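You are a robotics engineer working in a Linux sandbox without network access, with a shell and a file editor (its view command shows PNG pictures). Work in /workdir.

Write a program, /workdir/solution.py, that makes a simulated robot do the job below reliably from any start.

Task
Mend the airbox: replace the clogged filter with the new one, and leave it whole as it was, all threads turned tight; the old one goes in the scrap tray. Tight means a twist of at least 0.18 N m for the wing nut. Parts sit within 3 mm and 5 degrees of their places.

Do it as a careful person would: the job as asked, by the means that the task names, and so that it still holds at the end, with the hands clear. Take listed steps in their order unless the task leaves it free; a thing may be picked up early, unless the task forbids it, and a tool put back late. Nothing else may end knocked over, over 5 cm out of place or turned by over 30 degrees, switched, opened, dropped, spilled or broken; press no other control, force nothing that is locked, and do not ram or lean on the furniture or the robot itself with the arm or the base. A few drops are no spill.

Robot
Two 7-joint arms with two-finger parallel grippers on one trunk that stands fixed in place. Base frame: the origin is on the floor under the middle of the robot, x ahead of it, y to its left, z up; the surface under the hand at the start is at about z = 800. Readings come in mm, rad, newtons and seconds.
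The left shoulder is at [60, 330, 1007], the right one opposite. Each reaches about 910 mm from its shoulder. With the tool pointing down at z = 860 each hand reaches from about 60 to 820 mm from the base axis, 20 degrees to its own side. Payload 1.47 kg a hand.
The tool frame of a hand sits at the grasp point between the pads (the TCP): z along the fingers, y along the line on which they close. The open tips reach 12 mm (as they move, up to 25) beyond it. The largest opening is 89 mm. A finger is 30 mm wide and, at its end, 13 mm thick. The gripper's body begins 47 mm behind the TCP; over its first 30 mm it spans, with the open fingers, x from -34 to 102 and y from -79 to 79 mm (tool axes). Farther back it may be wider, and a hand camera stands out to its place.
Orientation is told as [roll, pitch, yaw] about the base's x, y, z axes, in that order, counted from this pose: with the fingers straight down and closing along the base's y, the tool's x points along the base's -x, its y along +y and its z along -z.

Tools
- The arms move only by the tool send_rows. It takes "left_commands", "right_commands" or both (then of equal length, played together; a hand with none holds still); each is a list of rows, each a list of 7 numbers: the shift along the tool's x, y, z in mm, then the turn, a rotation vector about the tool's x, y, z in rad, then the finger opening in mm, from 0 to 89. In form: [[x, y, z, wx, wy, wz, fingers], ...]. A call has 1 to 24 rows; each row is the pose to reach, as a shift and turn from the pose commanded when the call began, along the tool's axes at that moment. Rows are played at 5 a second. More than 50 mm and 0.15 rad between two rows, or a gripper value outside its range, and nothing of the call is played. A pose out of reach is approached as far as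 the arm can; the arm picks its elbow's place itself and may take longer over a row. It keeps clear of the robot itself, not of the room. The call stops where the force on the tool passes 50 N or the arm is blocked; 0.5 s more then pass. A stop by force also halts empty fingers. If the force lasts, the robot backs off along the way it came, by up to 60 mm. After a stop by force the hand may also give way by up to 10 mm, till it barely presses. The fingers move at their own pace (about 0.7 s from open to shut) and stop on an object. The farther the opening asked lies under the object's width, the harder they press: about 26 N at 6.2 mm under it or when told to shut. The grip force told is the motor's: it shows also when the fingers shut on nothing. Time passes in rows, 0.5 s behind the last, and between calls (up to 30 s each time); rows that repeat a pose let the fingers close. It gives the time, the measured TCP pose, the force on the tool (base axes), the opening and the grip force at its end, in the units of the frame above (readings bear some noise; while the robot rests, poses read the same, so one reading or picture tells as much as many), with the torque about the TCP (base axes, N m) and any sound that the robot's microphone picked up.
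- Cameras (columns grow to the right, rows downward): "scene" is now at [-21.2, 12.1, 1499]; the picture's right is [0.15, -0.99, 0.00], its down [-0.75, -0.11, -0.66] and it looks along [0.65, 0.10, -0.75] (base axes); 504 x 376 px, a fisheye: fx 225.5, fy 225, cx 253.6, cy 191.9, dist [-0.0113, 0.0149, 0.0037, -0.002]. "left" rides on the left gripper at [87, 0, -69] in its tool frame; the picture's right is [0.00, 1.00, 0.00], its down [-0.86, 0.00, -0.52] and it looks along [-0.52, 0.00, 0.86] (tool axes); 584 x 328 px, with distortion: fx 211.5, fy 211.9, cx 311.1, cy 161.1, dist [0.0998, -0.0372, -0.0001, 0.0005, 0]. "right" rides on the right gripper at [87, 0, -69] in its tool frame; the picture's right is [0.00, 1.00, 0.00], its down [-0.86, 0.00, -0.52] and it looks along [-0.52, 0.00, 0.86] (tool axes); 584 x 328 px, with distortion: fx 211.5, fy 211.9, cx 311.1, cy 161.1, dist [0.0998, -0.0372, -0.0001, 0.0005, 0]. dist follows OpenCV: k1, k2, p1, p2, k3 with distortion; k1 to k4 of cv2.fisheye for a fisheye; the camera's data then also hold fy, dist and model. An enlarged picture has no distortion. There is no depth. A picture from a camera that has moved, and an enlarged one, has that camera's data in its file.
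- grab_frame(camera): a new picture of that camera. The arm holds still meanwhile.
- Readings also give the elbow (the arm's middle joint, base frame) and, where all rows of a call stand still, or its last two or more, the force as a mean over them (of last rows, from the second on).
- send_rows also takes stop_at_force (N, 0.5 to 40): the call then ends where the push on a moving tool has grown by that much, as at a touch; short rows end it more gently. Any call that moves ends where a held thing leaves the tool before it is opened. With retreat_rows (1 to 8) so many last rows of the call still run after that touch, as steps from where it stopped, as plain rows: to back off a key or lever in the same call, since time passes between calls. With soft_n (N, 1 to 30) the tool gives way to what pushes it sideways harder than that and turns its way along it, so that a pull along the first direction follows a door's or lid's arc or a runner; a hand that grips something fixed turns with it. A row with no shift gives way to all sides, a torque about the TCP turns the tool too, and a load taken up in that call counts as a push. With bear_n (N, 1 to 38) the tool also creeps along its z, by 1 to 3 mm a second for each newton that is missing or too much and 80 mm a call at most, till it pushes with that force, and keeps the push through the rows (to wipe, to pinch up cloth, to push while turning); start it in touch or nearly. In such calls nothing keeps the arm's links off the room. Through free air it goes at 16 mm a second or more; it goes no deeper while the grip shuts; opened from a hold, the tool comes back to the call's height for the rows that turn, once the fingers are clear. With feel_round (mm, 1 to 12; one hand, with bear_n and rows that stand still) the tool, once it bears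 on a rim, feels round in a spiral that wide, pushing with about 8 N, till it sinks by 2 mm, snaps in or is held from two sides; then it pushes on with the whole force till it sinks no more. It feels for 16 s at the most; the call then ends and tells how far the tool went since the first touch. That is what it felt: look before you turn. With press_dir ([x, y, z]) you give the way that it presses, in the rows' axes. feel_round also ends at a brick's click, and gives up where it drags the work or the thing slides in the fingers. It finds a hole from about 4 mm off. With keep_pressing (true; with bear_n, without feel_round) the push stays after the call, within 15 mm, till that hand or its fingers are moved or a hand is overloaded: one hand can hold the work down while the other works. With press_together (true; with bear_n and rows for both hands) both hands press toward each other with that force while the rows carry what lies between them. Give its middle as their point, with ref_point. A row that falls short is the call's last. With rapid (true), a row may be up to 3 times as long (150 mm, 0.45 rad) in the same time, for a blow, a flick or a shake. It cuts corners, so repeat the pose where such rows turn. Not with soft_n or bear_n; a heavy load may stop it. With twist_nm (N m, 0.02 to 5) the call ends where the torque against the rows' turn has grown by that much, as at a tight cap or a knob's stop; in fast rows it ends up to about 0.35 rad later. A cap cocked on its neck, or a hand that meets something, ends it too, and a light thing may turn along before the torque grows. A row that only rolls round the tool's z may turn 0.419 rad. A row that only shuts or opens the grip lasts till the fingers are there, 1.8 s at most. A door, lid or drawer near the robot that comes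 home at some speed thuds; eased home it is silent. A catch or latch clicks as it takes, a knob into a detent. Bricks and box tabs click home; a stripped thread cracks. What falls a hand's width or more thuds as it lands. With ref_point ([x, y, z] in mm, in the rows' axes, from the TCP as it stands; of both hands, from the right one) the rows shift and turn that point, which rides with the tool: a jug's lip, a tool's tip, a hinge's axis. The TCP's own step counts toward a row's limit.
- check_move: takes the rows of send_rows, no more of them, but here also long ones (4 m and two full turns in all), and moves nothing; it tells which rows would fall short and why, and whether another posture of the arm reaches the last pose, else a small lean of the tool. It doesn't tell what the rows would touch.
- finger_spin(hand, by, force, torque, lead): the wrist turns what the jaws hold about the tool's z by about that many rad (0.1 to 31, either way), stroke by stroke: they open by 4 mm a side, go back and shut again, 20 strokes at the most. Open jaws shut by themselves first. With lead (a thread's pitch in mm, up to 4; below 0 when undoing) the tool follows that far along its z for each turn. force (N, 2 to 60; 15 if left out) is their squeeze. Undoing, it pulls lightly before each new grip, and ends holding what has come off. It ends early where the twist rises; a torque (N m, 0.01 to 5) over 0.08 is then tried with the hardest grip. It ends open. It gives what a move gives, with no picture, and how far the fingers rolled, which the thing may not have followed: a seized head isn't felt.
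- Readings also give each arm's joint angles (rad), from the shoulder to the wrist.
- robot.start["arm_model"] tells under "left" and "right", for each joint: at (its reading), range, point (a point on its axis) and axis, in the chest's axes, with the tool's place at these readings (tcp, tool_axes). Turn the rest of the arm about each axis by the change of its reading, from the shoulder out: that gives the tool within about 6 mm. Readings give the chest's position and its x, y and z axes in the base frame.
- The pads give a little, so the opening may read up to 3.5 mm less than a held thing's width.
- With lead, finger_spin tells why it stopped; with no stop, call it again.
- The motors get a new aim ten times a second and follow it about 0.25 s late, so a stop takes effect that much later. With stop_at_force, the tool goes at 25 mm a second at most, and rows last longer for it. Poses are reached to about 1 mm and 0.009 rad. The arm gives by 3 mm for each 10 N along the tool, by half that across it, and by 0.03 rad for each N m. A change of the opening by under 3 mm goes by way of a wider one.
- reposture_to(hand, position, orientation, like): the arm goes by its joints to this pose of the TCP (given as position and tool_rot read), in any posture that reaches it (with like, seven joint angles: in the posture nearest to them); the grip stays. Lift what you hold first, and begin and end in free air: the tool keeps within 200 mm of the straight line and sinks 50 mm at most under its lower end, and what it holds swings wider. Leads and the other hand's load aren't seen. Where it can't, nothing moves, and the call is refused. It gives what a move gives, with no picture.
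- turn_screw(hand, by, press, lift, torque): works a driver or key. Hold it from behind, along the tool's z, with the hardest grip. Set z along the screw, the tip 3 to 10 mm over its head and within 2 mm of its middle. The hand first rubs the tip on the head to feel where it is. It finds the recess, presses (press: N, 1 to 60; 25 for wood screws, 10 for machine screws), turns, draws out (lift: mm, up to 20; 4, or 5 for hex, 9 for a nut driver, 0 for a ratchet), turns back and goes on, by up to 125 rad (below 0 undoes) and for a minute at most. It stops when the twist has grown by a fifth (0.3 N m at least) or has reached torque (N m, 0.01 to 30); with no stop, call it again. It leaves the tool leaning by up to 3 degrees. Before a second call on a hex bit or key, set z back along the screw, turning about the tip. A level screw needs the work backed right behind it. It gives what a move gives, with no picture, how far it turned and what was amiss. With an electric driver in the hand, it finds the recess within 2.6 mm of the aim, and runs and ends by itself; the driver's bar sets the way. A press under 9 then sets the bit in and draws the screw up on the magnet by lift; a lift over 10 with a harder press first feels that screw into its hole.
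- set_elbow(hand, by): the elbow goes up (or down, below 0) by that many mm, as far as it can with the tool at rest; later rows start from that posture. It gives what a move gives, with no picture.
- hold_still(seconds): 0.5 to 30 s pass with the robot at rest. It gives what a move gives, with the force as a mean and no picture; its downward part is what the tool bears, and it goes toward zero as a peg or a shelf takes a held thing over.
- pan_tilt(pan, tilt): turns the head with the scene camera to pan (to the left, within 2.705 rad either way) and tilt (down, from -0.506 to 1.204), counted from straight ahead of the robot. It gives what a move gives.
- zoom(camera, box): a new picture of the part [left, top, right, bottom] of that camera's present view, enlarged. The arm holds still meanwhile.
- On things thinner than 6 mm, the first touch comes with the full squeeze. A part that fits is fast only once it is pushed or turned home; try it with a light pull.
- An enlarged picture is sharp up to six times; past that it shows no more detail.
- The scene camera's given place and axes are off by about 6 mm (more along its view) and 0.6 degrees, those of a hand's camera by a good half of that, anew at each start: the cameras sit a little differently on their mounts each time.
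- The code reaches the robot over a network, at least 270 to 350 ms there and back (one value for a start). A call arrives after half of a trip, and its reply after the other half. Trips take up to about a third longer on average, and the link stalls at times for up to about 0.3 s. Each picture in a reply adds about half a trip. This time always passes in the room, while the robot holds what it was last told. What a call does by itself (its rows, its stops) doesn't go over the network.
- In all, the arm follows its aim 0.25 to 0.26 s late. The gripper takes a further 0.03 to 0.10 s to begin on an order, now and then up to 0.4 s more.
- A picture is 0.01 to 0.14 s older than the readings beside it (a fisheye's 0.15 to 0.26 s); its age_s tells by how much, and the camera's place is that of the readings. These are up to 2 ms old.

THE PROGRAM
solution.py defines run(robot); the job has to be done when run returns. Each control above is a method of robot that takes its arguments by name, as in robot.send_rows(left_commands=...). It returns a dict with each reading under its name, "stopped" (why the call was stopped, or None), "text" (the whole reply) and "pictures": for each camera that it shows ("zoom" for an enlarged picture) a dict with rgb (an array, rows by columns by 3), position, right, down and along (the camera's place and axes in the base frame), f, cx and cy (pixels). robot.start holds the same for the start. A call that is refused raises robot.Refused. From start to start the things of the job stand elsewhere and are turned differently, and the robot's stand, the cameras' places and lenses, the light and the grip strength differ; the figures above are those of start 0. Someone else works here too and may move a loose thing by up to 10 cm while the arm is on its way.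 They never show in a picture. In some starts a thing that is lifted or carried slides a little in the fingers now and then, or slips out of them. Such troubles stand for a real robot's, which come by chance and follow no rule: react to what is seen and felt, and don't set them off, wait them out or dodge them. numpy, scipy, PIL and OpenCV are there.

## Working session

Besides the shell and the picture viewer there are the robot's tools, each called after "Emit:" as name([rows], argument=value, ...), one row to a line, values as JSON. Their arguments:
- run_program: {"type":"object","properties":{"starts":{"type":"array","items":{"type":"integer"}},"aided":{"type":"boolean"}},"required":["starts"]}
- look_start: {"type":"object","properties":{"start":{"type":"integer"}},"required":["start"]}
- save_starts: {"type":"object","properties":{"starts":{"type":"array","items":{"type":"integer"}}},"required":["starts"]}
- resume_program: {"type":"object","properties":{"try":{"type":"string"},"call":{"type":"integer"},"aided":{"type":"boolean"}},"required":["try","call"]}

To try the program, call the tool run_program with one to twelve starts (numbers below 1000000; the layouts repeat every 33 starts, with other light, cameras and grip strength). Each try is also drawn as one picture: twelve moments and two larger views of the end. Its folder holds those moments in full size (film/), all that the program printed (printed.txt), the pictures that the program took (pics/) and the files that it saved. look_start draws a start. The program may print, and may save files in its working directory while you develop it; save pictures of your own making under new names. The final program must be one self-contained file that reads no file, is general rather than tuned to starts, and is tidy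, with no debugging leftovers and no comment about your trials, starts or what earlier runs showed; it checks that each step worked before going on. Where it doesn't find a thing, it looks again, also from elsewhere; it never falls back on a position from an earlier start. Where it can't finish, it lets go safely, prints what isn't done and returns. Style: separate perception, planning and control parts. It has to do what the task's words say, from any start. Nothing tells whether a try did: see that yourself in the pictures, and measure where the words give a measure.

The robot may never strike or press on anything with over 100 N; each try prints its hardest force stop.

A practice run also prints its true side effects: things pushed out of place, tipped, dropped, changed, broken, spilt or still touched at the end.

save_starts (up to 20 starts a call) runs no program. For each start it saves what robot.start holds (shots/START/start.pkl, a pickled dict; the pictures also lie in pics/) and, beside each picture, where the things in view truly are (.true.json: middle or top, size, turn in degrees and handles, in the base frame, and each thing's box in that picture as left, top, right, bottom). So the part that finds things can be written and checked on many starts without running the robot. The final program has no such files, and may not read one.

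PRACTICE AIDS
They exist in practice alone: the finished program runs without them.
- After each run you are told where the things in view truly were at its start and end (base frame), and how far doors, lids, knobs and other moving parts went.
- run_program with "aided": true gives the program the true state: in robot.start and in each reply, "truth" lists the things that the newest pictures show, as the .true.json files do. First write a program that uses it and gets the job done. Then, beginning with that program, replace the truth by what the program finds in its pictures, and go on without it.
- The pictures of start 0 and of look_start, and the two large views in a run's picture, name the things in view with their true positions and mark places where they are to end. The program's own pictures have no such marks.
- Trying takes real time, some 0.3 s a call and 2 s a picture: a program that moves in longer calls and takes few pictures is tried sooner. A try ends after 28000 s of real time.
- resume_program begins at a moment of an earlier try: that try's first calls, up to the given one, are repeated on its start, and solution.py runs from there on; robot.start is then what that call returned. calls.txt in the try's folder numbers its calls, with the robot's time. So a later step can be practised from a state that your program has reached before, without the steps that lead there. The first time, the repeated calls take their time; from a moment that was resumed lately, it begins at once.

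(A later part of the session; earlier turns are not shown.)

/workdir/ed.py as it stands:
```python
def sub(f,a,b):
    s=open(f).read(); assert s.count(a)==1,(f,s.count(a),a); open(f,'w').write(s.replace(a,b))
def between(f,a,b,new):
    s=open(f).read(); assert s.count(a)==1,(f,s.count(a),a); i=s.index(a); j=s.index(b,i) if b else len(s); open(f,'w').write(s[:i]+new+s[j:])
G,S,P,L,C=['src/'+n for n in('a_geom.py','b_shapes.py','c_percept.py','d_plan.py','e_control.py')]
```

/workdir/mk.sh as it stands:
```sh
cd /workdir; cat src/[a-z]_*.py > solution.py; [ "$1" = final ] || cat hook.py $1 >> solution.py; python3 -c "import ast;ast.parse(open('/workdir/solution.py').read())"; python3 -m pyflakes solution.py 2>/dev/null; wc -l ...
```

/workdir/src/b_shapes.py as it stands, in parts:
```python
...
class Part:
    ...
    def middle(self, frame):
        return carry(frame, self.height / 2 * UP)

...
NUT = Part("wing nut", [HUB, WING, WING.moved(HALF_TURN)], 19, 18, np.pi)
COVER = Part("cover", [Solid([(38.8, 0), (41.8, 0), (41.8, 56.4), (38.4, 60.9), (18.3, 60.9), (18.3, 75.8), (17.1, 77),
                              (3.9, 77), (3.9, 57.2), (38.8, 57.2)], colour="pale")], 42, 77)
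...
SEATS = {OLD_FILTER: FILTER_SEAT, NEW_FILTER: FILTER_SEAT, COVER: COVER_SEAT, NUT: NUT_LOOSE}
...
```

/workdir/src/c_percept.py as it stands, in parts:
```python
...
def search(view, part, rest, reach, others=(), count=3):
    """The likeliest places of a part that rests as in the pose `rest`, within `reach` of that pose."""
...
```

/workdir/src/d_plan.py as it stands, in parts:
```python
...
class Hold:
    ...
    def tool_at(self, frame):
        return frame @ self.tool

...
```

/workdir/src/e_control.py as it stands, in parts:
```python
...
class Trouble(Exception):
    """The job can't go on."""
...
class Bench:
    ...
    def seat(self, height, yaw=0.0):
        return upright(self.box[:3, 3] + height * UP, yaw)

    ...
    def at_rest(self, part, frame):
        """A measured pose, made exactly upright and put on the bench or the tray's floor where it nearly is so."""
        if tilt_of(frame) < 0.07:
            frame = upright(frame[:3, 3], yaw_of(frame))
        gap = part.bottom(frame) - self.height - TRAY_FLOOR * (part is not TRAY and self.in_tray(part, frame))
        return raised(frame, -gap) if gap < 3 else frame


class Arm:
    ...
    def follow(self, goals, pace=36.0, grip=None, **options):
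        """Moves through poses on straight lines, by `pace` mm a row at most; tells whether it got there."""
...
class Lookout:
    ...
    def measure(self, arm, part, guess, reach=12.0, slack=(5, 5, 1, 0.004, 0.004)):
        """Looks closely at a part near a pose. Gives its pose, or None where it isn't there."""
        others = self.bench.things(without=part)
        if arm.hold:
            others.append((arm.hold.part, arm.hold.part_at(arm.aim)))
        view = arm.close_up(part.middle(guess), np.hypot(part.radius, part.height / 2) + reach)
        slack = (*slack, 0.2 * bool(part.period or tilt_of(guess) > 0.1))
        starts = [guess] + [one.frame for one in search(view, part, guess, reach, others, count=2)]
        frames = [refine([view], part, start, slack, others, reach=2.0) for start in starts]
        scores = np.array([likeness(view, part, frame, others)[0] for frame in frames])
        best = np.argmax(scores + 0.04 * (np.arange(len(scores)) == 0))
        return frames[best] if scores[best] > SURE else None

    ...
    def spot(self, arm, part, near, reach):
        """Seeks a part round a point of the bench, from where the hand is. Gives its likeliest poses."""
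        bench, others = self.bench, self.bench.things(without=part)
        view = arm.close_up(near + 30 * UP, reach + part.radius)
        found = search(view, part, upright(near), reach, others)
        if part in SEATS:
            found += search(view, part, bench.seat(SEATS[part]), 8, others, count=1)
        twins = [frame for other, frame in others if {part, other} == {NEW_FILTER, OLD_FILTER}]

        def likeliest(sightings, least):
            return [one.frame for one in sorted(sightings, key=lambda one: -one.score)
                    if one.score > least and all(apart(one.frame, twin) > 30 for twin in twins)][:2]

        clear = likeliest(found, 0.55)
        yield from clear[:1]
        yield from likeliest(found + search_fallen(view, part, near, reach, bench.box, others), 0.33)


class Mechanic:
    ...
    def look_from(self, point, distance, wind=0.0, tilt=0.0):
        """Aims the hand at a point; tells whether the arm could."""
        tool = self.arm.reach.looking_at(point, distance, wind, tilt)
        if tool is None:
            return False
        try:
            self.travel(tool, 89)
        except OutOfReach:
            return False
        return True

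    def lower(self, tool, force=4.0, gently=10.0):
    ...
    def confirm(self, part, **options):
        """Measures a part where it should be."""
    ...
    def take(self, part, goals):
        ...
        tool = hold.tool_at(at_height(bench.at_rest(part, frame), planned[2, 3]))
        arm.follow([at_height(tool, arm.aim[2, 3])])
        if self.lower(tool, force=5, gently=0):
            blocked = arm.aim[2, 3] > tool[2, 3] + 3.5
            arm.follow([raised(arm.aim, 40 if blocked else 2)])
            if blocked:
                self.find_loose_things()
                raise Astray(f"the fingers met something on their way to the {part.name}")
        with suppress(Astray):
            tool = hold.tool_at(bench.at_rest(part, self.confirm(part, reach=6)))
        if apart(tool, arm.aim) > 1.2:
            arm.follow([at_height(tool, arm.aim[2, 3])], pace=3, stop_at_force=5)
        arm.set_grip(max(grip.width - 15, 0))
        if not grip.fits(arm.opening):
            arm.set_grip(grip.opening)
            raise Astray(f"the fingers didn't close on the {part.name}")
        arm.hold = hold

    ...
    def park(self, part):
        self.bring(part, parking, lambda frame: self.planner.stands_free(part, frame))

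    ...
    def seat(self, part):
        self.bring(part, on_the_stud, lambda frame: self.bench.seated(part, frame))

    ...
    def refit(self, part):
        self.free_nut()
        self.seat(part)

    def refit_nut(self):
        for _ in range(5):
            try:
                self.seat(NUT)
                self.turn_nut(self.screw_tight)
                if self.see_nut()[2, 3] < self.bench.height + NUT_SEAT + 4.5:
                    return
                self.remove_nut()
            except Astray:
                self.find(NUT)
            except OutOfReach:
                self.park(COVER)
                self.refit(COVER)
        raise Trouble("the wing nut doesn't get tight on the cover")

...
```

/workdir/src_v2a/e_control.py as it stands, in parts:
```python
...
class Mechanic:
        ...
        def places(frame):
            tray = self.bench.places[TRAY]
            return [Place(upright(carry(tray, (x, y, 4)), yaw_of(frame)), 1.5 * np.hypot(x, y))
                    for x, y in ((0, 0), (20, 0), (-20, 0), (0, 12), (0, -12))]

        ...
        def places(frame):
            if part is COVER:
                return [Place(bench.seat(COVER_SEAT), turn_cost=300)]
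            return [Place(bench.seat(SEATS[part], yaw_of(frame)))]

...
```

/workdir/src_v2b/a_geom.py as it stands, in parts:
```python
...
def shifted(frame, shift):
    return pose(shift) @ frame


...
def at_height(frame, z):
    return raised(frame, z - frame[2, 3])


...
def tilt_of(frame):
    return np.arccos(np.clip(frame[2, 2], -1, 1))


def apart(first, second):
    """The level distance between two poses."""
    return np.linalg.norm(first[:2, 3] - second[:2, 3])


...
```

```bash
cd /workdir && ls runs | tail -20; sed -E 's/ q \[.*//; s/ +/ /g' runs/027_start20/log.txt | cut -c1-200 | sed -n '30,120p'
```

```text
025_start5
025_start9
026_start34
026_start35
026_start36
026_start39
026_start41
026_start43
026_start44
026_start46
026_start47
026_start48
026_start51
026_start53
027_start1
027_start11
027_start14
027_start15
027_start20
027_start8
118 261.6 in_hand wing nut d [-0.1 -0.75 -0.13] rot [-0.02 0.29 -1.13] [676.8 -72.2 890.1 y24 t0.4] 0.55 open 14.9 TRUE[677 -73 890 y-156 t0]@118
121 271.4 touch z 828.7 of 821.1 F [0.3 0.4 0.6] TRUE[679 -73 800 y-157 t0]@121
123 274.1 PUT wing nut [677.2 -72.9 800.0 y23 t0.0] TRUE[679 -72 800 y-157 t0]@123
125 275.1 measure wing nut [678.2 -71.9 799.9 y22 t0.2] 0.81 guess [677.2 -72.9 800.0 y23 t0.0] TRUE[679 -72 800 y-157 t0]@125
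129 285.5 measure wing nut [677.6 -73.5 800.0 y22 t0.0] 0.73 guess [678.2 -71.9 800.0 y22 t0.0] TRUE[679 -72 800 y-157 t0]@129
133 293.1 measure wing nut [678.1 -73.0 800.0 y23 t0.0] 0.73 guess [677.6 -73.5 800.0 y22 t0.0] TRUE[679 -72 800 y-157 t0]@133
134 295.7 TOOK wing nut g3 tilt 50 wind 1.6 stretch 0.96 open 36.9 F [ 0.1 -0.1 1.1]
137 305.0 in_hand wing nut d [ 0.27 -0.39 0.24] rot [ 0.01 -1.41 -0.18] [713.7 -0.5 897.4 y148 t64.4] 0.39 open 36.9 TRUE[709 -8 890 y-36 t64]@137
140 314.1 touch z 826.9 of 818.9 F [-0.3 0.3 0.6] TRUE[709 -8 799 y-36 t62]@140
142 316.7 PUT wing nut [713.5 -0.1 806.7 y148 t63.0] TRUE[708 -13 796 y-42 t90]@142
145 324.2 MESS wing nut TRUE[708 -13 796 y-42 t90]@145
154 365.6 pin wing nut [714.0 -4.9 810.3 y-42 t89.3] 0.71 guess [713.5 -3.8 810.0 y-42 t91.6] TRUE[708 -13 796 y-42 t90]@154
154 365.6 find wing nut [714.0 -4.9 807.5 y-42 t89.3] TRUE[708 -13 796 y-42 t90]@154
158 388.9 measure wing nut [713.5 -5.5 807.5 y-43 t89.3] 0.74 guess [714.0 -4.9 807.5 y-42 t89.3] TRUE[708 -13 796 y-42 t90]@158
162 396.5 measure wing nut [713.0 -5.0 807.7 y-43 t89.3] 0.72 guess [713.5 -5.5 807.5 y-43 t89.3] TRUE[708 -13 796 y-42 t90]@162
163 400.6 JUMP wing nut [708.0, -13.0, 807.0] -> [711.0, -13.0, 815.0] tilt 92
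164 402.1 JUMP wing nut [711.0, -13.0, 815.0] -> [704.0, -9.0, 807.0] tilt 90
164 402.1 EXC take Astray the fingers didn't close on the wing nut
173 443.2 pin wing nut [710.7 -2.9 802.1 y-50 t87.0] 0.45 guess [711.7 -0.8 809.7 y-50 t91.9] TRUE[704 -9 796 y-50 t90]@173
173 443.2 find wing nut [710.7 -2.9 807.5 y-50 t87.0] TRUE[704 -9 796 y-50 t90]@173
177 470.8 measure wing nut [710.6 -1.1 807.5 y-51 t87.0] 0.69 guess [710.7 -2.9 807.5 y-50 t87.0] TRUE[704 -9 796 y-50 t90]@177
181 478.7 measure wing nut [709.6 -2.5 807.7 y-51 t87.0] 0.66 guess [710.6 -1.1 807.5 y-51 t87.0] TRUE[704 -9 796 y-50 t90]@181
183 483.7 JUMP wing nut [704.0, -9.0, 807.0] -> [707.0, -9.0, 815.0] tilt 91
184 485.1 JUMP wing nut [707.0, -9.0, 815.0] -> [696.0, -8.0, 806.0] tilt 122
184 485.1 EXC take Astray the fingers didn't close on the wing nut
193 526.2 pin wing nut [701.1 -4.1 809.3 y-53 t123.4] 0.74 guess [703.3 -2.0 811.7 y-53 t123.5] TRUE[696 -8 795 y-53 t122]@193
193 526.2 find wing nut [701.1 -4.1 811.3 y-53 t123.4] TRUE[696 -8 795 y-53 t122]@193
197 559.4 measure wing nut [701.0 -2.1 811.3 y-53 t123.4] 0.78 guess [701.1 -4.1 811.3 y-53 t123.4] TRUE[696 -8 795 y-53 t122]@197
201 566.8 measure wing nut [701.1 -2.5 811.6 y-53 t123.4] 0.72 guess [701.0 -2.1 811.3 y-53 t123.4] TRUE[696 -8 795 y-53 t122]@201
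202 569.5 TOOK wing nut g5 tilt 114 wind 0.3 stretch 0.93 open 36.8 F [-0.1 -0.6 0.2]
203 574.5 in_hand wing nut d [0. 0. 0.] rot [0. 0. 0.] [424.3 -126.9 901.3 y-131 t123.4] 0.00 open 36.8 TRUE[419 -123 885 y-131 t114]@203
206 581.8 touch z 828.0 of 820.2 F [-0.2 -0.1 1.1] TRUE[419 -122 795 y-131 t114]@206
208 584.4 PUT wing nut [424.3 -126.9 811.3 y-131 t123.4] TRUE[418 -121 795 y-131 t122]@208
218 627.0 pin wing nut [425.1 -123.8 812.2 y-131 t121.1] 0.52 guess [425.9 -124.3 811.1 y-130 t121.3] TRUE[418 -121 795 y-131 t122]@218
218 627.0 find wing nut [425.1 -123.8 812.1 y-131 t121.1] TRUE[418 -121 795 y-131 t122]@218
222 649.2 measure wing nut [422.9 -126.3 812.0 y-134 t121.1] 0.64 guess [425.1 -123.8 812.1 y-131 t121.1] TRUE[418 -121 795 y-131 t122]@222
226 656.6 measure wing nut [423.2 -126.8 811.8 y-136 t121.1] 0.59 guess [422.9 -126.3 812.0 y-134 t121.1] TRUE[418 -121 795 y-131 t122]@226
227 659.6 TOOK wing nut g4 tilt 120 wind 1.9 stretch 0.52 open 36.9 F [-0.5 0. 1. ]
230 667.3 in_hand wing nut d [-0.38 -0.27 -0.29] rot [ 0. 0.72 -1.54] [667.9 -70.9 897.9 y81 t89.3] 0.43 open 36.9 TRUE[676 -72 889 y82 t89]@230
233 675.9 touch z 831.1 of 820.0 F [ 2.3 -0.5 0.8] TRUE[678 -73 802 y80 t90]@233
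235 678.5 PUT wing nut [668.3 -71.3 807.5 y80 t90.0] TRUE[679 -75 796 y81 t90]@235
245 720.7 pin wing nut [669.3 -72.6 806.4 y80 t90.3] 0.54 guess [670.5 -71.6 806.7 y82 t93.1] TRUE[679 -75 796 y81 t90]@245
245 720.7 find wing nut [669.3 -72.6 807.6 y80 t90.3] TRUE[679 -75 796 y81 t90]@245
249 735.1 measure wing nut [670.5 -72.5 807.4 y81 t90.3] 0.74 guess [669.3 -72.6 807.6 y80 t90.3] TRUE[679 -75 796 y81 t90]@249
253 742.5 measure wing nut [668.9 -72.0 807.7 y81 t90.3] 0.75 guess [670.5 -72.5 807.4 y81 t90.3] TRUE[679 -75 796 y81 t90]@253
255 746.5 TOOK wing nut g4 tilt 90 wind -0.5 stretch 0.93 open 36.8 F [-0.3 0.4 0.1]
257 751.3 in_hand wing nut d [-0.33 -0.31 -0.13] rot [ 0.04 1.36 -2.35] [695.8 -109.4 893.7 y150 t30.2] 0.61 open 36.8 TRUE[699 -106 887 y151 t32]@257
260 760.3 touch z 829.4 of 821.9 F [-0.6 0.3 0.3] TRUE[700 -106 797 y149 t32]@260
262 763.1 PUT wing nut [696.2 -109.4 804.0 y149 t31.5] TRUE[696 -110 800 y150 t0]@262
272 778.8 pin wing nut [695.9 -108.1 796.3 y150 t0.1] 0.55 guess [694.8 -109.2 800.0 y149 t0.0] TRUE[696 -110 800 y150 t0]@272
272 778.8 find wing nut [695.9 -108.1 800.0 y150 t0.0] TRUE[696 -110 800 y150 t0]@272
276 793.5 measure cover [543.3 -48.0 831.0 y-0 t0.0] 0.79 guess [544.3 -49.4 831.0 y0 t0.0] TRUE[544 -49 831 y-135 t0]@276
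280 798.6 measure cover [543.3 -49.0 831.0 y-0 t0.0] 0.80 guess [543.3 -48.0 831.0 y-0 t0.0] TRUE[544 -49 831 y-135 t0]@280
281 801.2 TOOK cover g0 tilt 30 wind -0.0 stretch 0.59 open 37.1 F [ 0.7 -2.7 0.8]
284 807.4 in_hand cover d [ 0.02 -0.32 0.08] rot [-0.18 0.01 -0. ] [610.9 79.1 928.9 y-126 t68.7] 0.37 open 37.1 TRUE[624 47 881 y148 t69]@284
287 816.0 touch z 872.7 of 864.9 F [-0.6 -0.7 -1.7] TRUE[623 47 793 y152 t72]@287
289 818.7 PUT cover [610.6 78.9 839.0 y-126 t68.8] TRUE[623 44 789 y-159 t90]@289
292 824.9 MESS cover TRUE[623 44 789 y-159 t90]@292
301 860.1 pin cover [609.6 80.2 842.3 y130 t90.1] 0.57 guess [610.7 80.7 844.9 y-67 t88.7] TRUE[623 44 789 y-159 t90]@301
301 860.1 find cover [609.6 80.2 841.9 y130 t90.1] TRUE[623 44 789 y-159 t90]@301
305 872.4 measure cover [610.9 78.6 841.6 y126 t90.1] 0.71 guess [609.6 80.2 841.9 y130 t90.1] TRUE[623 44 789 y-159 t90]@305
309 879.0 measure cover None 0.02 guess [610.9 78.6 841.6 y126 t90.1] TRUE[623 44 789 y-159 t90]@309
310 882.0 TOOK cover g1 tilt 70 wind -1.7 stretch 0.91 open 36.7 F [0.4 0.8 0.3]
312 886.6 in_hand cover d [ 0. 0. -0.] rot [0. 0. 0.] [615.8 -189.1 902.4 y-16 t17.2] 0.59 open 36.7 TRUE[626 -193 887 y-179 t17]@312
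315 894.6 touch z 900.9 of 890.6 F [ 0.1 -0.5 0.2] TRUE[627 -194 798 y-179 t17]@315
317 897.3 PUT cover [615.8 -189.1 812.4 y-16 t17.2] TRUE[611 -199 800 y-174 t0]@317
327 910.2 pin cover [611.4 -199.1 798.2 y-0 t0.3] 0.64 guess [612.3 -199.7 800.3 y0 t0.0] TRUE[611 -199 800 y-174 t0]@327
327 910.2 find cover [611.4 -199.1 800.0 y-0 t0.0] TRUE[611 -199 800 y-174 t0]@327
331 918.1 measure clogged filter [543.8 -48.9 830.2 y-0 t0.0] 0.66 guess [544.3 -49.4 830.0 y0 t0.0] TRUE[545 -49 830 y-135 t0]@331
335 923.4 measure clogged filter [544.3 -48.6 830.4 y0 t0.0] 0.60 guess [543.8 -48.9 830.2 y-0 t0.0] TRUE[545 -49 830 y-135 t0]@335
336 925.9 TOOK clogged filter g0 tilt 40 wind -0.0 stretch 0.52 open 56.0 F [ 0.2 -0.7 1.4]
339 932.7 in_hand clogged filter d [ 0.21 -0.4 0.26] rot [-0.1 -0.22 -0. ] [696.4 -23.4 915.8 y-138 t69.0] 0.61 open 56.0 TRUE[701 -50 884 y137 t69]@339
342 941.0 touch z 851.0 of 842.8 F [-0.3 0.7 -0.1] TRUE[700 -50 794 y137 t69]@342
344 943.8 PUT clogged filter [696.0 -23.4 826.1 y-138 t68.8] TRUE[702 -63 794 y-170 t90]@344
347 950.4 MESS clogged filter TRUE[702 -63 794 y-170 t90]@347
356 984.6 pin clogged filter [696.4 -34.3 826.8 y104 t90.7] 0.52 guess [696.6 -34.1 826.6 y100 t90.1] TRUE[702 -63 794 y-170 t90]@356
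356 984.6 find clogged filter [696.4 -34.3 828.8 y104 t90.7] TRUE[702 -63 794 y-170 t90]@356
360 991.1 measure clogged filter [706.4 -91.1 827.4 y-75 t89.3] 0.74 guess [706.3 -91.4 828.0 y-76 t89.3] TRUE[702 -63 794 y-170 t90]@360
364 998.9 measure clogged filter [706.6 -91.5 827.5 y-75 t89.3] 0.76 guess [706.4 -91.1 827.4 y-75 t89.3] TRUE[702 -63 794 y-170 t90]@364
365 1001.8 TOOK clogged filter g0 tilt 60 wind 1.2 stretch 0.95 open 55.1 F [-0.5 0.6 1.4]
368 1008.8 in_hand clogged filter d [-0.42 -0.52 -0.47] rot [-0.1 -1.13 -0. ] [469.0 -261.3 889.9 y135 t1.1] 0.77 open 55.1 TRUE[469 -262 888 y121 t179]@368
370 1010.8 measure scrap tray None 0.15 guess [468.9 -262.1 800.0 y39 t0.0] TRUE[468 -263 800 y-141 t0]@370
372 1014.7 measure scrap tray None 0.19 guess [468.9 -262.1 800.0 y39 t0.0] TRUE[468 -263 800 y-141 t0]@372
376 1027.2 touch z 861.9 of 852.8 F [-0.5 0.4 0.1] TRUE[469 -263 804 y121 t180]@376
378 1029.8 PUT clogged filter [468.9 -262.1 804.0 y135 t0.0] TRUE[469 -263 804 y121 t180]@378
380 1030.9 measure clogged filter [470.5 -262.7 803.7 y135 t0.6] 0.85 guess [468.9 -262.1 804.0 y135 t0.0] TRUE[469 -263 804 y121 t180]@380
384 1039.2 measure new filter [669.5 140.4 800.2 y0 t0.0] 0.93 guess [669.6 139.6 800.0 y0 t0.0] TRUE[670 140 800 y88 t0]@384
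388 1045.0 measure new filter [669.9 140.6 800.9 y0 t0.0] 0.90 guess [669.5 140.4 800.2 y0 t0.0] TRUE[670 140 800 y88 t0]@388
389 1047.4 TOOK new filter g0 tilt 50 wind -0.1 stretch 0.82 open 55.6 F [0. 1.3 1.4]
391 1052.7 in_hand new filter d [ 0.25 -0.42 -0.03] rot [-0.05 -0.74 -0. ] [720.4 -57.8 916.1 y86 t69.5] 0.64 open 55.6 TRUE[697 -42 879 y-138 t68]@391
394 1060.9 touch z 852.6 of 844.7 F [0.3 0.6 0.3] TRUE[698 -41 790 y-138 t68]@394
```

```bash
cd /workdir && cp -r src src_v3 && python3 - <<'E'
from ed import *
sub(C,"""        starts = [guess] + [one.frame for one in search(view, part, guess, reach, others, count=2)]
""","""        starts = [guess] + [one.frame for one in search(view, part, guess, reach, others, count=2)
                            if one.frame[:3, 2] @ guess[:3, 2] > 0.8]
""")
sub(C,"""        with suppress(Astray):
            tool = hold.tool_at(bench.at_rest(part, self.confirm(part, reach=6)))
        if apart(tool, arm.aim) > 1.2:
            arm.follow([at_height(tool, arm.aim[2, 3])], pace=3, stop_at_force=5)
""","""        with suppress(Astray):
            tool = shifted(tool, part.middle(self.confirm(part, reach=6)) - part.middle(frame))
        if 1.2 < apart(tool, arm.aim) < 10:
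            arm.follow([at_height(tool, arm.aim[2, 3])], pace=3, stop_at_force=5)
""")
sub(C,"""            found += search(view, part, bench.seat(SEATS[part]), 8, others, count=1)
""","""            found += search(view, part, bench.seat(SEATS[part]), 8, others, count=1)
        if tilt_of(bench.places[part]) > 1:
            found += search(view, part, bench.places[part], 20, others, count=1)
""")
sub(C,"""    def refit_nut(self):
        for _ in range(5):
            try:
                self.seat(NUT)
""","""    def seat_nut(self):
        \"\"\"A nut that has fallen close to the airbox may be in reach only with the cover off.\"\"\"
        try:
            self.seat(NUT)
        except OutOfReach:
            self.park(COVER)
            self.refit(COVER)
            self.seat(NUT)

    def refit_nut(self):
        for _ in range(5):
            try:
                self.seat_nut()
""")
sub(C,"""            except OutOfReach:
                self.park(COVER)
                self.refit(COVER)
        raise Trouble("the wing nut doesn't get tight on the cover")""","""        raise Trouble("the wing nut doesn't get tight on the cover")""")
E
bash mk.sh; python3 lint.py final | head -20; sed -E 's/ q \[.*//; s/ +/ /g' runs/027_start8/log.txt | cut -c1-200 | tail -42
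```

```text
1846 solution.py
unused local x1 in _creases
unused local z1 in _creases
unused local floor in pin_down
unused local disc in clutter
unused local leans in between
unused local spins in between
unused local shift in move_box
unused local middle in find
undefined _inject in run
unused global _tb
unused def __getattr__
long 324 121
long 360 121
long 514 121
long 585 121
long 1604 122
long 1776 144
long 1777 130
long 1780 136
long 1793 232
430 1028.3 EXC take Astray the wing nut isn't where it was
439 1069.7 pin wing nut [667.2 57.8 806.5 y-36 t90.3] 0.65 guess [668.9 57.1 810.8 y-35 t92.6] TRUE[662 50 796 y-36 t90]@439
439 1069.7 find wing nut [667.2 57.8 807.5 y-36 t90.3] TRUE[662 50 796 y-36 t90]@439
443 1083.4 measure wing nut [666.5 57.5 807.6 y-36 t90.3] 0.65 guess [667.2 57.8 807.5 y-36 t90.3] TRUE[662 50 796 y-36 t90]@443
447 1090.5 measure wing nut [665.9 57.4 807.8 y-35 t90.3] 0.52 guess [666.5 57.5 807.6 y-36 t90.3] TRUE[662 50 796 y-36 t90]@447
448 1093.4 TOOK wing nut g5 tilt 90 wind 0.2 stretch 0.92 open 14.2 F [ 0.2 -0.2 0. ]
449 1099.0 in_hand wing nut d [0. 0. 0.] rot [0. 0. 0.] [651.2 153.4 897.5 y80 t90.0] 0.00 open 14.2 TRUE[664 151 886 y127 t95]@449
452 1106.4 touch z 825.1 of 817.8 F [-0.4 0.1 1.2] TRUE[664 151 796 y127 t95]@452
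454 1109.0 PUT wing nut [651.2 153.4 807.5 y80 t90.0] TRUE[664 151 796 y126 t90]@454
464 1152.9 pin wing nut [656.6 147.0 807.4 y126 t91.5] 0.69 guess [657.0 146.6 809.2 y127 t92.9] TRUE[664 151 796 y126 t90]@464
464 1152.9 find wing nut [656.6 147.0 807.7 y126 t91.5] TRUE[664 151 796 y126 t90]@464
468 1164.7 measure wing nut [655.8 146.2 807.7 y126 t91.5] 0.73 guess [656.6 147.0 807.7 y126 t91.5] TRUE[664 151 796 y126 t90]@468
472 1171.8 measure wing nut [655.3 146.0 807.9 y126 t91.5] 0.72 guess [655.8 146.2 807.7 y126 t91.5] TRUE[664 151 796 y126 t90]@472
473 1174.3 TOOK wing nut g4 tilt 90 wind 0.9 stretch 0.87 open 37.0 F [0.2 0.7 0.4]
475 1178.9 in_hand wing nut d [-0.29 -0. -0.16] rot [-0.01 1.26 0.84] [681.0 183.6 893.7 y67 t30.3] 0.73 open 37.0 TRUE[686 181 889 y66 t30]@475
478 1187.6 touch z 829.3 of 822.1 F [0.3 0.4 0.1] TRUE[686 182 798 y67 t31]@478
480 1190.1 PUT wing nut [681.2 183.5 803.9 y67 t31.5] TRUE[681 183 800 y68 t0]@480
490 1204.8 pin wing nut [681.8 183.5 799.2 y68 t0.3] 0.72 guess [681.8 182.6 799.9 y69 t0.0] TRUE[681 183 800 y68 t0]@490
490 1204.8 find wing nut [681.8 183.5 800.0 y68 t0.0] TRUE[681 183 800 y68 t0]@490
494 1215.3 measure wing nut [681.3 183.2 799.9 y68 t0.0] 0.78 guess [681.8 183.5 800.0 y68 t0.0] TRUE[681 183 800 y68 t0]@494
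498 1222.2 measure wing nut [680.8 181.9 800.2 y67 t0.0] 0.80 guess [681.3 183.2 799.9 y68 t0.0] TRUE[681 183 800 y68 t0]@498
500 1225.7 TOOK wing nut g0 tilt 0 wind 1.4 stretch 0.87 open 15.0 F [-0.9 0.4 -0.4]
503 1233.2 in_hand wing nut d [-0.45 0.08 -0.53] rot [ -0.03 0.04 -11.95] [579.8 56.5 939.5 y-101 t0.1] 0.69 open 15.0 TRUE[579 54 940 y-101 t0]@503
507 1240.0 touch z 946.7 of 942.9 F [-0.1 0.9 0.6] TRUE[580 54 921 y-113 t0]@507
509 1241.0 in_hand wing nut d [ 0. -0. -0.] rot [0. 0. 0.] [579.8 55.4 927.0 y-113 t0.2] 0.63 open 15.0 TRUE[579 54 928 y-113 t0]@509
512 1246.5 touch z 947.0 of 942.9 F [0.6 0.3 0.5] TRUE[581 54 921 y-113 t0]@512
514 1247.5 in_hand wing nut d [ 0. -0. -0.] rot [0. 0. 0.] [582.7 54.3 927.0 y-113 t0.0] 0.62 open 15.0 TRUE[580 54 927 y-113 t0]@514
517 1253.0 touch z 946.0 of 942.9 F [-1. 0. 0.5] TRUE[578 54 921 y-113 t0]@517
519 1254.0 in_hand wing nut d [ 0. -0. -0.] rot [0. 0. 0.] [578.3 56.0 927.0 y-113 t0.2] 0.65 open 15.0 TRUE[578 54 929 y-113 t0]@519
522 1259.6 touch z 947.1 of 942.9 F [-0.2 -0.4 0. ] TRUE[580 53 921 y-113 t0]@522
524 1260.6 in_hand wing nut d [ 0. -0. -0.] rot [0. 0. 0.] [580.3 54.7 927.0 y-113 t0.0] 0.61 open 15.0 TRUE[579 53 928 y-113 t0]@524
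527 1266.1 touch z 945.4 of 942.9 F [-0.7 0.3 -0.4] TRUE[580 56 920 y-113 t0]@527
529 1267.1 in_hand wing nut d [ 0. -0. -0.] rot [0. 0. 0.] [580.3 57.3 927.0 y-113 t0.1] 0.63 open 15.0 TRUE[579 56 928 y-113 t0]@529
532 1272.5 touch z 947.3 of 942.9 F [ 1.5 -0.4 0.8] TRUE[578 53 921 y-113 t0]@532
534 1273.4 in_hand wing nut d [ 0. -0. -0.] rot [0. 0. 0.] [578.6 54.5 927.0 y-113 t0.1] 0.64 open 15.0 TRUE[578 53 927 y-113 t0]@534
537 1278.9 touch z 947.0 of 942.9 F [-0.5 -0.1 0.4] TRUE[582 54 921 y-113 t0]@537
539 1279.9 in_hand wing nut d [ 0. -0. -0.] rot [0. 0. 0.] [582.8 55.5 927.0 y-113 t0.0] 0.64 open 15.0 TRUE[582 54 927 y-113 t0]@539
543 1286.7 touch z 940.5 of 935.4 F [-0.2 -0.7 0.1] TRUE[580 57 914 y-113 t0]@543
545 1289.2 PUT wing nut [579.7 56.1 914.0 y-113 t0.0] TRUE[580 57 914 y-113 t0]@545
547 1290.2 measure wing nut [580.1 57.4 914.2 y-113 t0.6] 0.70 guess [579.7 56.1 914.0 y-113 t0.0] TRUE[580 57 914 y-113 t0]@547
547 1290.2 ALLDONE
549 1295.9 END cpu 552 ['TRUE[580 57 914 y-113 t0]@549', 'TRUE[580 56 831 y-114 t0]@549', 'TRUE[580 56 830 y11 t0]@549', 'TRUE[468 -119 795 y-32 t90]@486', 'TRUE[470 -119 800 y-121 t0]@549']
```

Emit:
run_program(starts=[100,101,102,103,104,105,106,107,108,109,110,111], aided=true)

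```text
start 100: the program ran to its end; ended at 606 s after 311 calls; force stops 0; side effects: none; picture: runs/028_start100/film.png
truly, at the start (base frame, mm): new filter middle [598.0, 169.0, 829.0], turned 163.0 degrees; grey airbox cover middle [544.0, 21.0, 870.0], turned -135.0 degrees; wing nut middle [544.0, 21.0, 917.0], turned -135.0 degrees; scrap tray top [407.0, -161.0, 804.0], turned -170.0 degrees; scrap tray middle [407.0, -161.0, 815.0], turned -170.0 degrees
truly, at the end (base frame, mm): new filter middle [544.0, 21.0, 859.0], turned 164.0 degrees; grey airbox cover middle [544.0, 21.0, 869.0], turned -134.0 degrees; wing nut middle [544.0, 21.0, 917.0], turned 73.0 degrees; clogged filter middle [406.0, -162.0, 833.0], turned -135.0 degrees; scrap tray top [407.0, -161.0, 804.0], turned -170.0 degrees; scrap tray middle [407.0, -161.0, 815.0], turned -170.0 degrees
truly, parts that move: gear selector star turns from 0 (shut) to 216 (open) degrees: 0 at the start, 0 to 0 on the way, 0 at the end; crankshaft turns from 0 (shut) to 360 (open) degrees: 0 at the start, 0 to 0 on the way, 0 at the end; main shaft turns from 0 (shut) to 360 (open) degrees: 0 at the start, 0 to 0 on the way, 0 at the end; right carton flap turns from 0 (shut) to 190 (open) degrees: -0 at the start, -0 to -0 on the way, -0 at the end
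The airbox is mended.

start 101: the program ran to its end; ended at 639 s after 318 calls; force stops 0; side effects: none; picture: runs/028_start101/film.png
truly, at the start (base frame, mm): new filter middle [705.0, 102.0, 829.0], turned -152.0 degrees; grey airbox cover middle [544.0, 21.0, 870.0], turned -135.0 degrees; wing nut middle [544.0, 21.0, 917.0], turned -135.0 degrees; scrap tray top [406.0, -138.0, 804.0], turned -166.0 degrees; scrap tray middle [406.0, -138.0, 815.0], turned -166.0 degrees
truly, at the end (base frame, mm): new filter middle [545.0, 21.0, 859.0], turned -160.0 degrees; grey airbox cover middle [544.0, 21.0, 869.0], turned -135.0 degrees; wing nut middle [544.0, 21.0, 917.0], turned 78.0 degrees; clogged filter middle [406.0, -137.0, 833.0], turned -130.0 degrees; scrap tray top [406.0, -138.0, 804.0], turned -166.0 degrees; scrap tray middle [406.0, -138.0, 815.0], turned -166.0 degrees
truly, parts that move: gear selector star turns from 0 (shut) to 216 (open) degrees: 0 at the start, 0 to 0 on the way, 0 at the end; right carton flap turns from 0 (shut) to 190 (open) degrees: -0 at the start, -0 to -0 on the way, -0 at the end; crankshaft turns from 0 (shut) to 360 (open) degrees: 0 at the start, 0 to 0 on the way, 0 at the end; main shaft turns from 0 (shut) to 360 (open) degrees: 0 at the start, 0 to 0 on the way, 0 at the end
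The airbox is mended.

start 102: the program ran to its end; ended at 1904 s after 582 calls; force stops 0; side effects: af nut on the floor; picture: runs/028_start102/film.png
truly, at the start (base frame, mm): new filter middle [743.0, 217.0, 829.0], turned -37.0 degrees; grey airbox cover middle [615.0, 92.0, 870.0], turned -135.0 degrees; wing nut middle [615.0, 92.0, 917.0], turned -135.0 degrees; scrap tray top [517.0, -102.0, 804.0], turned -156.0 degrees; scrap tray middle [517.0, -102.0, 815.0], turned -156.0 degrees
truly, at the end (base frame, mm): new filter middle [616.0, 93.0, 859.0], turned -37.0 degrees; grey airbox cover middle [615.0, 93.0, 870.0], turned -135.0 degrees; wing nut middle [764.0, 306.0, 7.0], turned 156.0 degrees; clogged filter middle [515.0, -102.0, 833.0], turned -140.0 degrees; scrap tray top [517.0, -102.0, 804.0], turned -156.0 degrees; scrap tray middle [517.0, -102.0, 815.0], turned -156.0 degrees
truly, parts that move: gear selector star turns from 0 (shut) to 216 (open) degrees: 0 at the start, 0 to 0 on the way, 0 at the end; crankshaft turns from 0 (shut) to 360 (open) degrees: 0 at the start, 0 to 0 on the way, 0 at the end; main shaft turns from 0 (shut) to 360 (open) degrees: 0 at the start, 0 to 0 on the way, 0 at the end; right carton flap turns from 0 (shut) to 190 (open) degrees: -0 at the start, -0 to -0 on the way, -0 at the end; left carton flap turns from 0 (shut) to 190 (open) degrees: -0 at the start, -0 to -0 on the way, -0 at the end
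Stopped: can't find the wing nut. Not done: put the wing nut back and turn it tight; check that the clogged filter is in the tray.

start 103: the program ran to its end; ended at 1209 s after 512 calls; force stops 0; side effects: none; picture: runs/028_start103/film.png
truly, at the start (base frame, mm): new filter middle [622.0, 446.0, 829.0], turned -112.0 degrees; grey airbox cover middle [520.0, 350.0, 870.0], turned -90.0 degrees; wing nut middle [520.0, 350.0, 917.0], turned -90.0 degrees; scrap tray top [614.0, 165.0, 804.0], turned -111.0 degrees; scrap tray middle [614.0, 165.0, 815.0], turned -111.0 degrees
truly, at the end (base frame, mm): new filter middle [520.0, 350.0, 859.0], turned -112.0 degrees; grey airbox cover middle [519.0, 350.0, 869.0], turned -93.0 degrees; wing nut middle [520.0, 350.0, 917.0], turned 54.0 degrees; clogged filter middle [614.0, 162.0, 833.0], turned -90.0 degrees; scrap tray top [614.0, 165.0, 804.0], turned -111.0 degrees; scrap tray middle [614.0, 165.0, 815.0], turned -111.0 degrees
truly, parts that move: gear selector star turns from 0 (shut) to 216 (open) degrees: 0 at the start, 0 to 0 on the way, 0 at the end; crankshaft turns from 0 (shut) to 360 (open) degrees: 0 at the start, 0 to 0 on the way, 0 at the end; right carton flap turns from 0 (shut) to 190 (open) degrees: -0 at the start, -0 to -0 on the way, -0 at the end; main shaft turns from 0 (shut) to 360 (open) degrees: 0 at the start, 0 to 0 on the way, 0 at the end
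The airbox is mended.

start 104: the program ran to its end; ended at 929 s after 473 calls; force stops 0; side effects: none; picture: runs/028_start104/film.png
truly, at the start (base frame, mm): new filter middle [386.0, 476.0, 829.0], turned 58.0 degrees; grey airbox cover middle [370.0, 350.0, 870.0], turned -90.0 degrees; wing nut middle [370.0, 350.0, 917.0], turned -90.0 degrees; scrap tray top [431.0, 198.0, 804.0], turned -75.0 degrees; scrap tray middle [431.0, 198.0, 815.0], turned -75.0 degrees
truly, at the end (base frame, mm): new filter middle [371.0, 350.0, 859.0], turned 58.0 degrees; grey airbox cover middle [370.0, 349.0, 869.0], turned -77.0 degrees; wing nut middle [370.0, 350.0, 917.0], turned -17.0 degrees; clogged filter middle [433.0, 198.0, 833.0], turned -90.0 degrees; scrap tray top [431.0, 198.0, 804.0], turned -75.0 degrees; scrap tray middle [431.0, 198.0, 815.0], turned -75.0 degrees
truly, parts that move: gear selector star turns from 0 (shut) to 216 (open) degrees: 0 at the start, 0 to 0 on the way, 0 at the end; crankshaft turns from 0 (shut) to 360 (open) degrees: 0 at the start, 0 to 0 on the way, 0 at the end; main shaft turns from 0 (shut) to 360 (open) degrees: 0 at the start, 0 to 0 on the way, 0 at the end; right carton flap turns from 0 (shut) to 190 (open) degrees: -0 at the start, -0 to -0 on the way, -0 at the end; left carton flap turns from 0 (shut) to 190 (open) degrees: -0 at the start, -0 to -0 on the way, -0 at the end
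The airbox is mended.

start 105: the program ran to its end; ended at 533 s after 288 calls; force stops 0; side effects: none; picture: runs/028_start105/film.png
truly, at the start (base frame, mm): new filter middle [880.0, 203.0, 829.0], turned 177.0 degrees; grey airbox cover middle [651.0, 127.0, 870.0], turned -135.0 degrees; wing nut middle [651.0, 127.0, 917.0], turned -135.0 degrees; scrap tray top [496.0, -27.0, 804.0], turned -121.0 degrees; scrap tray middle [496.0, -27.0, 815.0], turned -121.0 degrees
truly, at the end (base frame, mm): new filter middle [650.0, 127.0, 859.0], turned 177.0 degrees; grey airbox cover middle [650.0, 128.0, 870.0], turned -129.0 degrees; wing nut middle [713.0, 163.0, 809.0], turned -37.0 degrees; clogged filter middle [496.0, -28.0, 833.0], turned -135.0 degrees; scrap tray top [496.0, -27.0, 804.0], turned -121.0 degrees; scrap tray middle [496.0, -27.0, 815.0], turned -121.0 degrees
truly, parts that move: gear selector star turns from 0 (shut) to 216 (open) degrees: 0 at the start, 0 to 0 on the way, 0 at the end; right carton flap turns from 0 (shut) to 190 (open) degrees: -0 at the start, -0 to -0 on the way, -0 at the end; crankshaft turns from 0 (shut) to 360 (open) degrees: 0 at the start, 0 to 0 on the way, 0 at the end; main shaft turns from 0 (shut) to 360 (open) degrees: 0 at the start, 0 to 0 on the way, 0 at the end
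Stopped: no way to take the wing nut. Not done: put the wing nut back and turn it tight; check that the clogged filter is in the tray.

start 106: the program ran to its end; ended at 576 s after 292 calls; force stops 0; side effects: none; picture: runs/028_start106/film.png
truly, at the start (base frame, mm): new filter middle [583.0, 507.0, 829.0], turned 106.0 degrees; grey airbox cover middle [470.0, 450.0, 870.0], turned -90.0 degrees; wing nut middle [470.0, 450.0, 917.0], turned -90.0 degrees; scrap tray top [451.0, 257.0, 804.0], turned -110.0 degrees; scrap tray middle [451.0, 257.0, 815.0], turned -110.0 degrees
truly, at the end (base frame, mm): new filter middle [471.0, 450.0, 859.0], turned 106.0 degrees; grey airbox cover middle [470.0, 450.0, 869.0], turned -89.0 degrees; wing nut middle [470.0, 450.0, 917.0], turned 123.0 degrees; clogged filter middle [451.0, 255.0, 833.0], turned -90.0 degrees; scrap tray top [451.0, 257.0, 804.0], turned -110.0 degrees; scrap tray middle [451.0, 257.0, 815.0], turned -110.0 degrees
truly, parts that move: gear selector star turns from 0 (shut) to 216 (open) degrees: 0 at the start, 0 to 0 on the way, 0 at the end; crankshaft turns from 0 (shut) to 360 (open) degrees: 0 at the start, 0 to 0 on the way, 0 at the end; main shaft turns from 0 (shut) to 360 (open) degrees: 0 at the start, 0 to 0 on the way, 0 at the end
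The airbox is mended.

start 107: the program ran to its end; ended at 594 s after 307 calls; force stops 0; side effects: none; picture: runs/028_start107/film.png
truly, at the start (base frame, mm): new filter middle [712.0, 156.0, 829.0], turned -95.0 degrees; grey airbox cover middle [580.0, 57.0, 870.0], turned -135.0 degrees; wing nut middle [580.0, 57.0, 917.0], turned -135.0 degrees; scrap tray top [470.0, -119.0, 804.0], turned -121.0 degrees; scrap tray middle [470.0, -119.0, 815.0], turned -121.0 degrees
truly, at the end (base frame, mm): new filter middle [579.0, 56.0, 859.0], turned -95.0 degrees; grey airbox cover middle [580.0, 56.0, 869.0], turned -135.0 degrees; wing nut middle [580.0, 57.0, 917.0], turned -98.0 degrees; clogged filter middle [469.0, -118.0, 833.0], turned -135.0 degrees; scrap tray top [470.0, -119.0, 804.0], turned -121.0 degrees; scrap tray middle [470.0, -119.0, 815.0], turned -121.0 degrees
truly, parts that move: gear selector star turns from 0 (shut) to 216 (open) degrees: 0 at the start, 0 to 0 on the way, 0 at the end; crankshaft turns from 0 (shut) to 360 (open) degrees: 0 at the start, 0 to 0 on the way, 0 at the end; main shaft turns from 0 (shut) to 360 (open) degrees: 0 at the start, 0 to 0 on the way, 0 at the end
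The airbox is mended.

start 108: the program ran to its end; ended at 597 s after 295 calls; force stops 0; side effects: none; picture: runs/028_start108/film.png
truly, at the start (base frame, mm): new filter middle [734.0, 241.0, 829.0], turned 56.0 degrees; grey airbox cover middle [651.0, 127.0, 870.0], turned -135.0 degrees; wing nut middle [651.0, 127.0, 917.0], turned -135.0 degrees; scrap tray top [556.0, -42.0, 804.0], turned -100.0 degrees; scrap tray middle [556.0, -42.0, 815.0], turned -100.0 degrees
truly, at the end (base frame, mm): new filter middle [650.0, 127.0, 859.0], turned 56.0 degrees; grey airbox cover middle [650.0, 127.0, 869.0], turned -135.0 degrees; wing nut middle [651.0, 127.0, 917.0], turned 53.0 degrees; clogged filter middle [555.0, -41.0, 833.0], turned -135.0 degrees; scrap tray top [556.0, -42.0, 804.0], turned -100.0 degrees; scrap tray middle [556.0, -42.0, 815.0], turned -100.0 degrees
truly, parts that move: gear selector star turns from 0 (shut) to 216 (open) degrees: 0 at the start, 0 to 0 on the way, 0 at the end; crankshaft turns from 0 (shut) to 360 (open) degrees: 0 at the start, 0 to 0 on the way, 0 at the end; main shaft turns from 0 (shut) to 360 (open) degrees: 0 at the start, 0 to 0 on the way, 0 at the end
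The airbox is mended.

start 109: the program ran to its end; ended at 585 s after 315 calls; force stops 0; side effects: none; picture: runs/028_start109/film.png
truly, at the start (base frame, mm): new filter middle [632.0, 166.0, 829.0], turned 62.0 degrees; grey airbox cover middle [580.0, 57.0, 870.0], turned -135.0 degrees; wing nut middle [580.0, 57.0, 917.0], turned -135.0 degrees; scrap tray top [527.0, -116.0, 804.0], turned -123.0 degrees; scrap tray middle [527.0, -116.0, 815.0], turned -123.0 degrees
truly, at the end (base frame, mm): new filter middle [579.0, 56.0, 859.0], turned 63.0 degrees; grey airbox cover middle [579.0, 57.0, 869.0], turned -134.0 degrees; wing nut middle [580.0, 57.0, 917.0], turned 44.0 degrees; clogged filter middle [527.0, -116.0, 833.0], turned -135.0 degrees; scrap tray top [527.0, -116.0, 804.0], turned -123.0 degrees; scrap tray middle [527.0, -116.0, 815.0], turned -123.0 degrees
truly, parts that move: gear selector star turns from 0 (shut) to 216 (open) degrees: 0 at the start, 0 to 0 on the way, 0 at the end; crankshaft turns from 0 (shut) to 360 (open) degrees: 0 at the start, 0 to 0 on the way, 0 at the end; main shaft turns from 0 (shut) to 360 (open) degrees: 0 at the start, 0 to 0 on the way, 0 at the end; right carton flap turns from 0 (shut) to 190 (open) degrees: -0 at the start, -0 to -0 on the way, -0 at the end
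The airbox is mended.

start 110: the program ran to its end; ended at 586 s after 303 calls; force stops 0; side effects: none; picture: runs/028_start110/film.png
truly, at the start (base frame, mm): new filter middle [684.0, 217.0, 829.0], turned -62.0 degrees; grey airbox cover middle [615.0, 92.0, 870.0], turned -135.0 degrees; wing nut middle [615.0, 92.0, 917.0], turned -135.0 degrees; scrap tray top [527.0, -69.0, 804.0], turned -152.0 degrees; scrap tray middle [527.0, -69.0, 815.0], turned -152.0 degrees
truly, at the end (base frame, mm): new filter middle [615.0, 91.0, 859.0], turned -62.0 degrees; grey airbox cover middle [615.0, 91.0, 869.0], turned -135.0 degrees; wing nut middle [615.0, 92.0, 917.0], turned 52.0 degrees; clogged filter middle [526.0, -68.0, 833.0], turned -135.0 degrees; scrap tray top [527.0, -69.0, 804.0], turned -152.0 degrees; scrap tray middle [527.0, -69.0, 815.0], turned -152.0 degrees
truly, parts that move: gear selector star turns from 0 (shut) to 216 (open) degrees: 0 at the start, 0 to 0 on the way, 0 at the end; crankshaft turns from 0 (shut) to 360 (open) degrees: 0 at the start, 0 to 0 on the way, 0 at the end; main shaft turns from 0 (shut) to 360 (open) degrees: 0 at the start, 0 to 0 on the way, 0 at the end
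The airbox is mended.

start 111: the program ran to its end; ended at 597 s after 296 calls; force stops 0; side effects: none; picture: runs/028_start111/film.png
truly, at the start (base frame, mm): new filter middle [572.0, 433.0, 829.0], turned 90.0 degrees; grey airbox cover middle [370.0, 350.0, 870.0], turned -90.0 degrees; wing nut middle [370.0, 350.0, 917.0], turned -90.0 degrees; scrap tray top [388.0, 156.0, 804.0], turned -112.0 degrees; scrap tray middle [388.0, 156.0, 815.0], turned -112.0 degrees; bolt dish middle [620.0, 555.0, 821.0], turned -90.0 degrees; cover bolt middle [740.0, 220.0, 938.0], turned -90.0 degrees; spanner middle [680.0, 85.0, 803.0], turned 2.0 degrees; spanner middle [680.0, 40.0, 804.0], turned 2.0 degrees
truly, at the end (base frame, mm): new filter middle [370.0, 351.0, 859.0], turned 91.0 degrees; grey airbox cover middle [370.0, 350.0, 869.0], turned -89.0 degrees; wing nut middle [370.0, 350.0, 917.0], turned -95.0 degrees; clogged filter middle [388.0, 153.0, 833.0], turned -90.0 degrees; scrap tray top [388.0, 156.0, 804.0], turned -112.0 degrees; scrap tray middle [388.0, 156.0, 815.0], turned -112.0 degrees
truly, parts that move: gear selector star turns from 0 (shut) to 216 (open) degrees: 0 at the start, 0 to 0 on the way, 0 at the end; crankshaft turns from 0 (shut) to 360 (open) degrees: 0 at the start, 0 to 0 on the way, 0 at the end; main shaft turns from 0 (shut) to 360 (open) degrees: 0 at the start, 0 to 0 on the way, 0 at the end; right carton flap turns from 0 (shut) to 190 (open) degrees: -0 at the start, -0 to -0 on the way, -0 at the end
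The airbox is mended.
```

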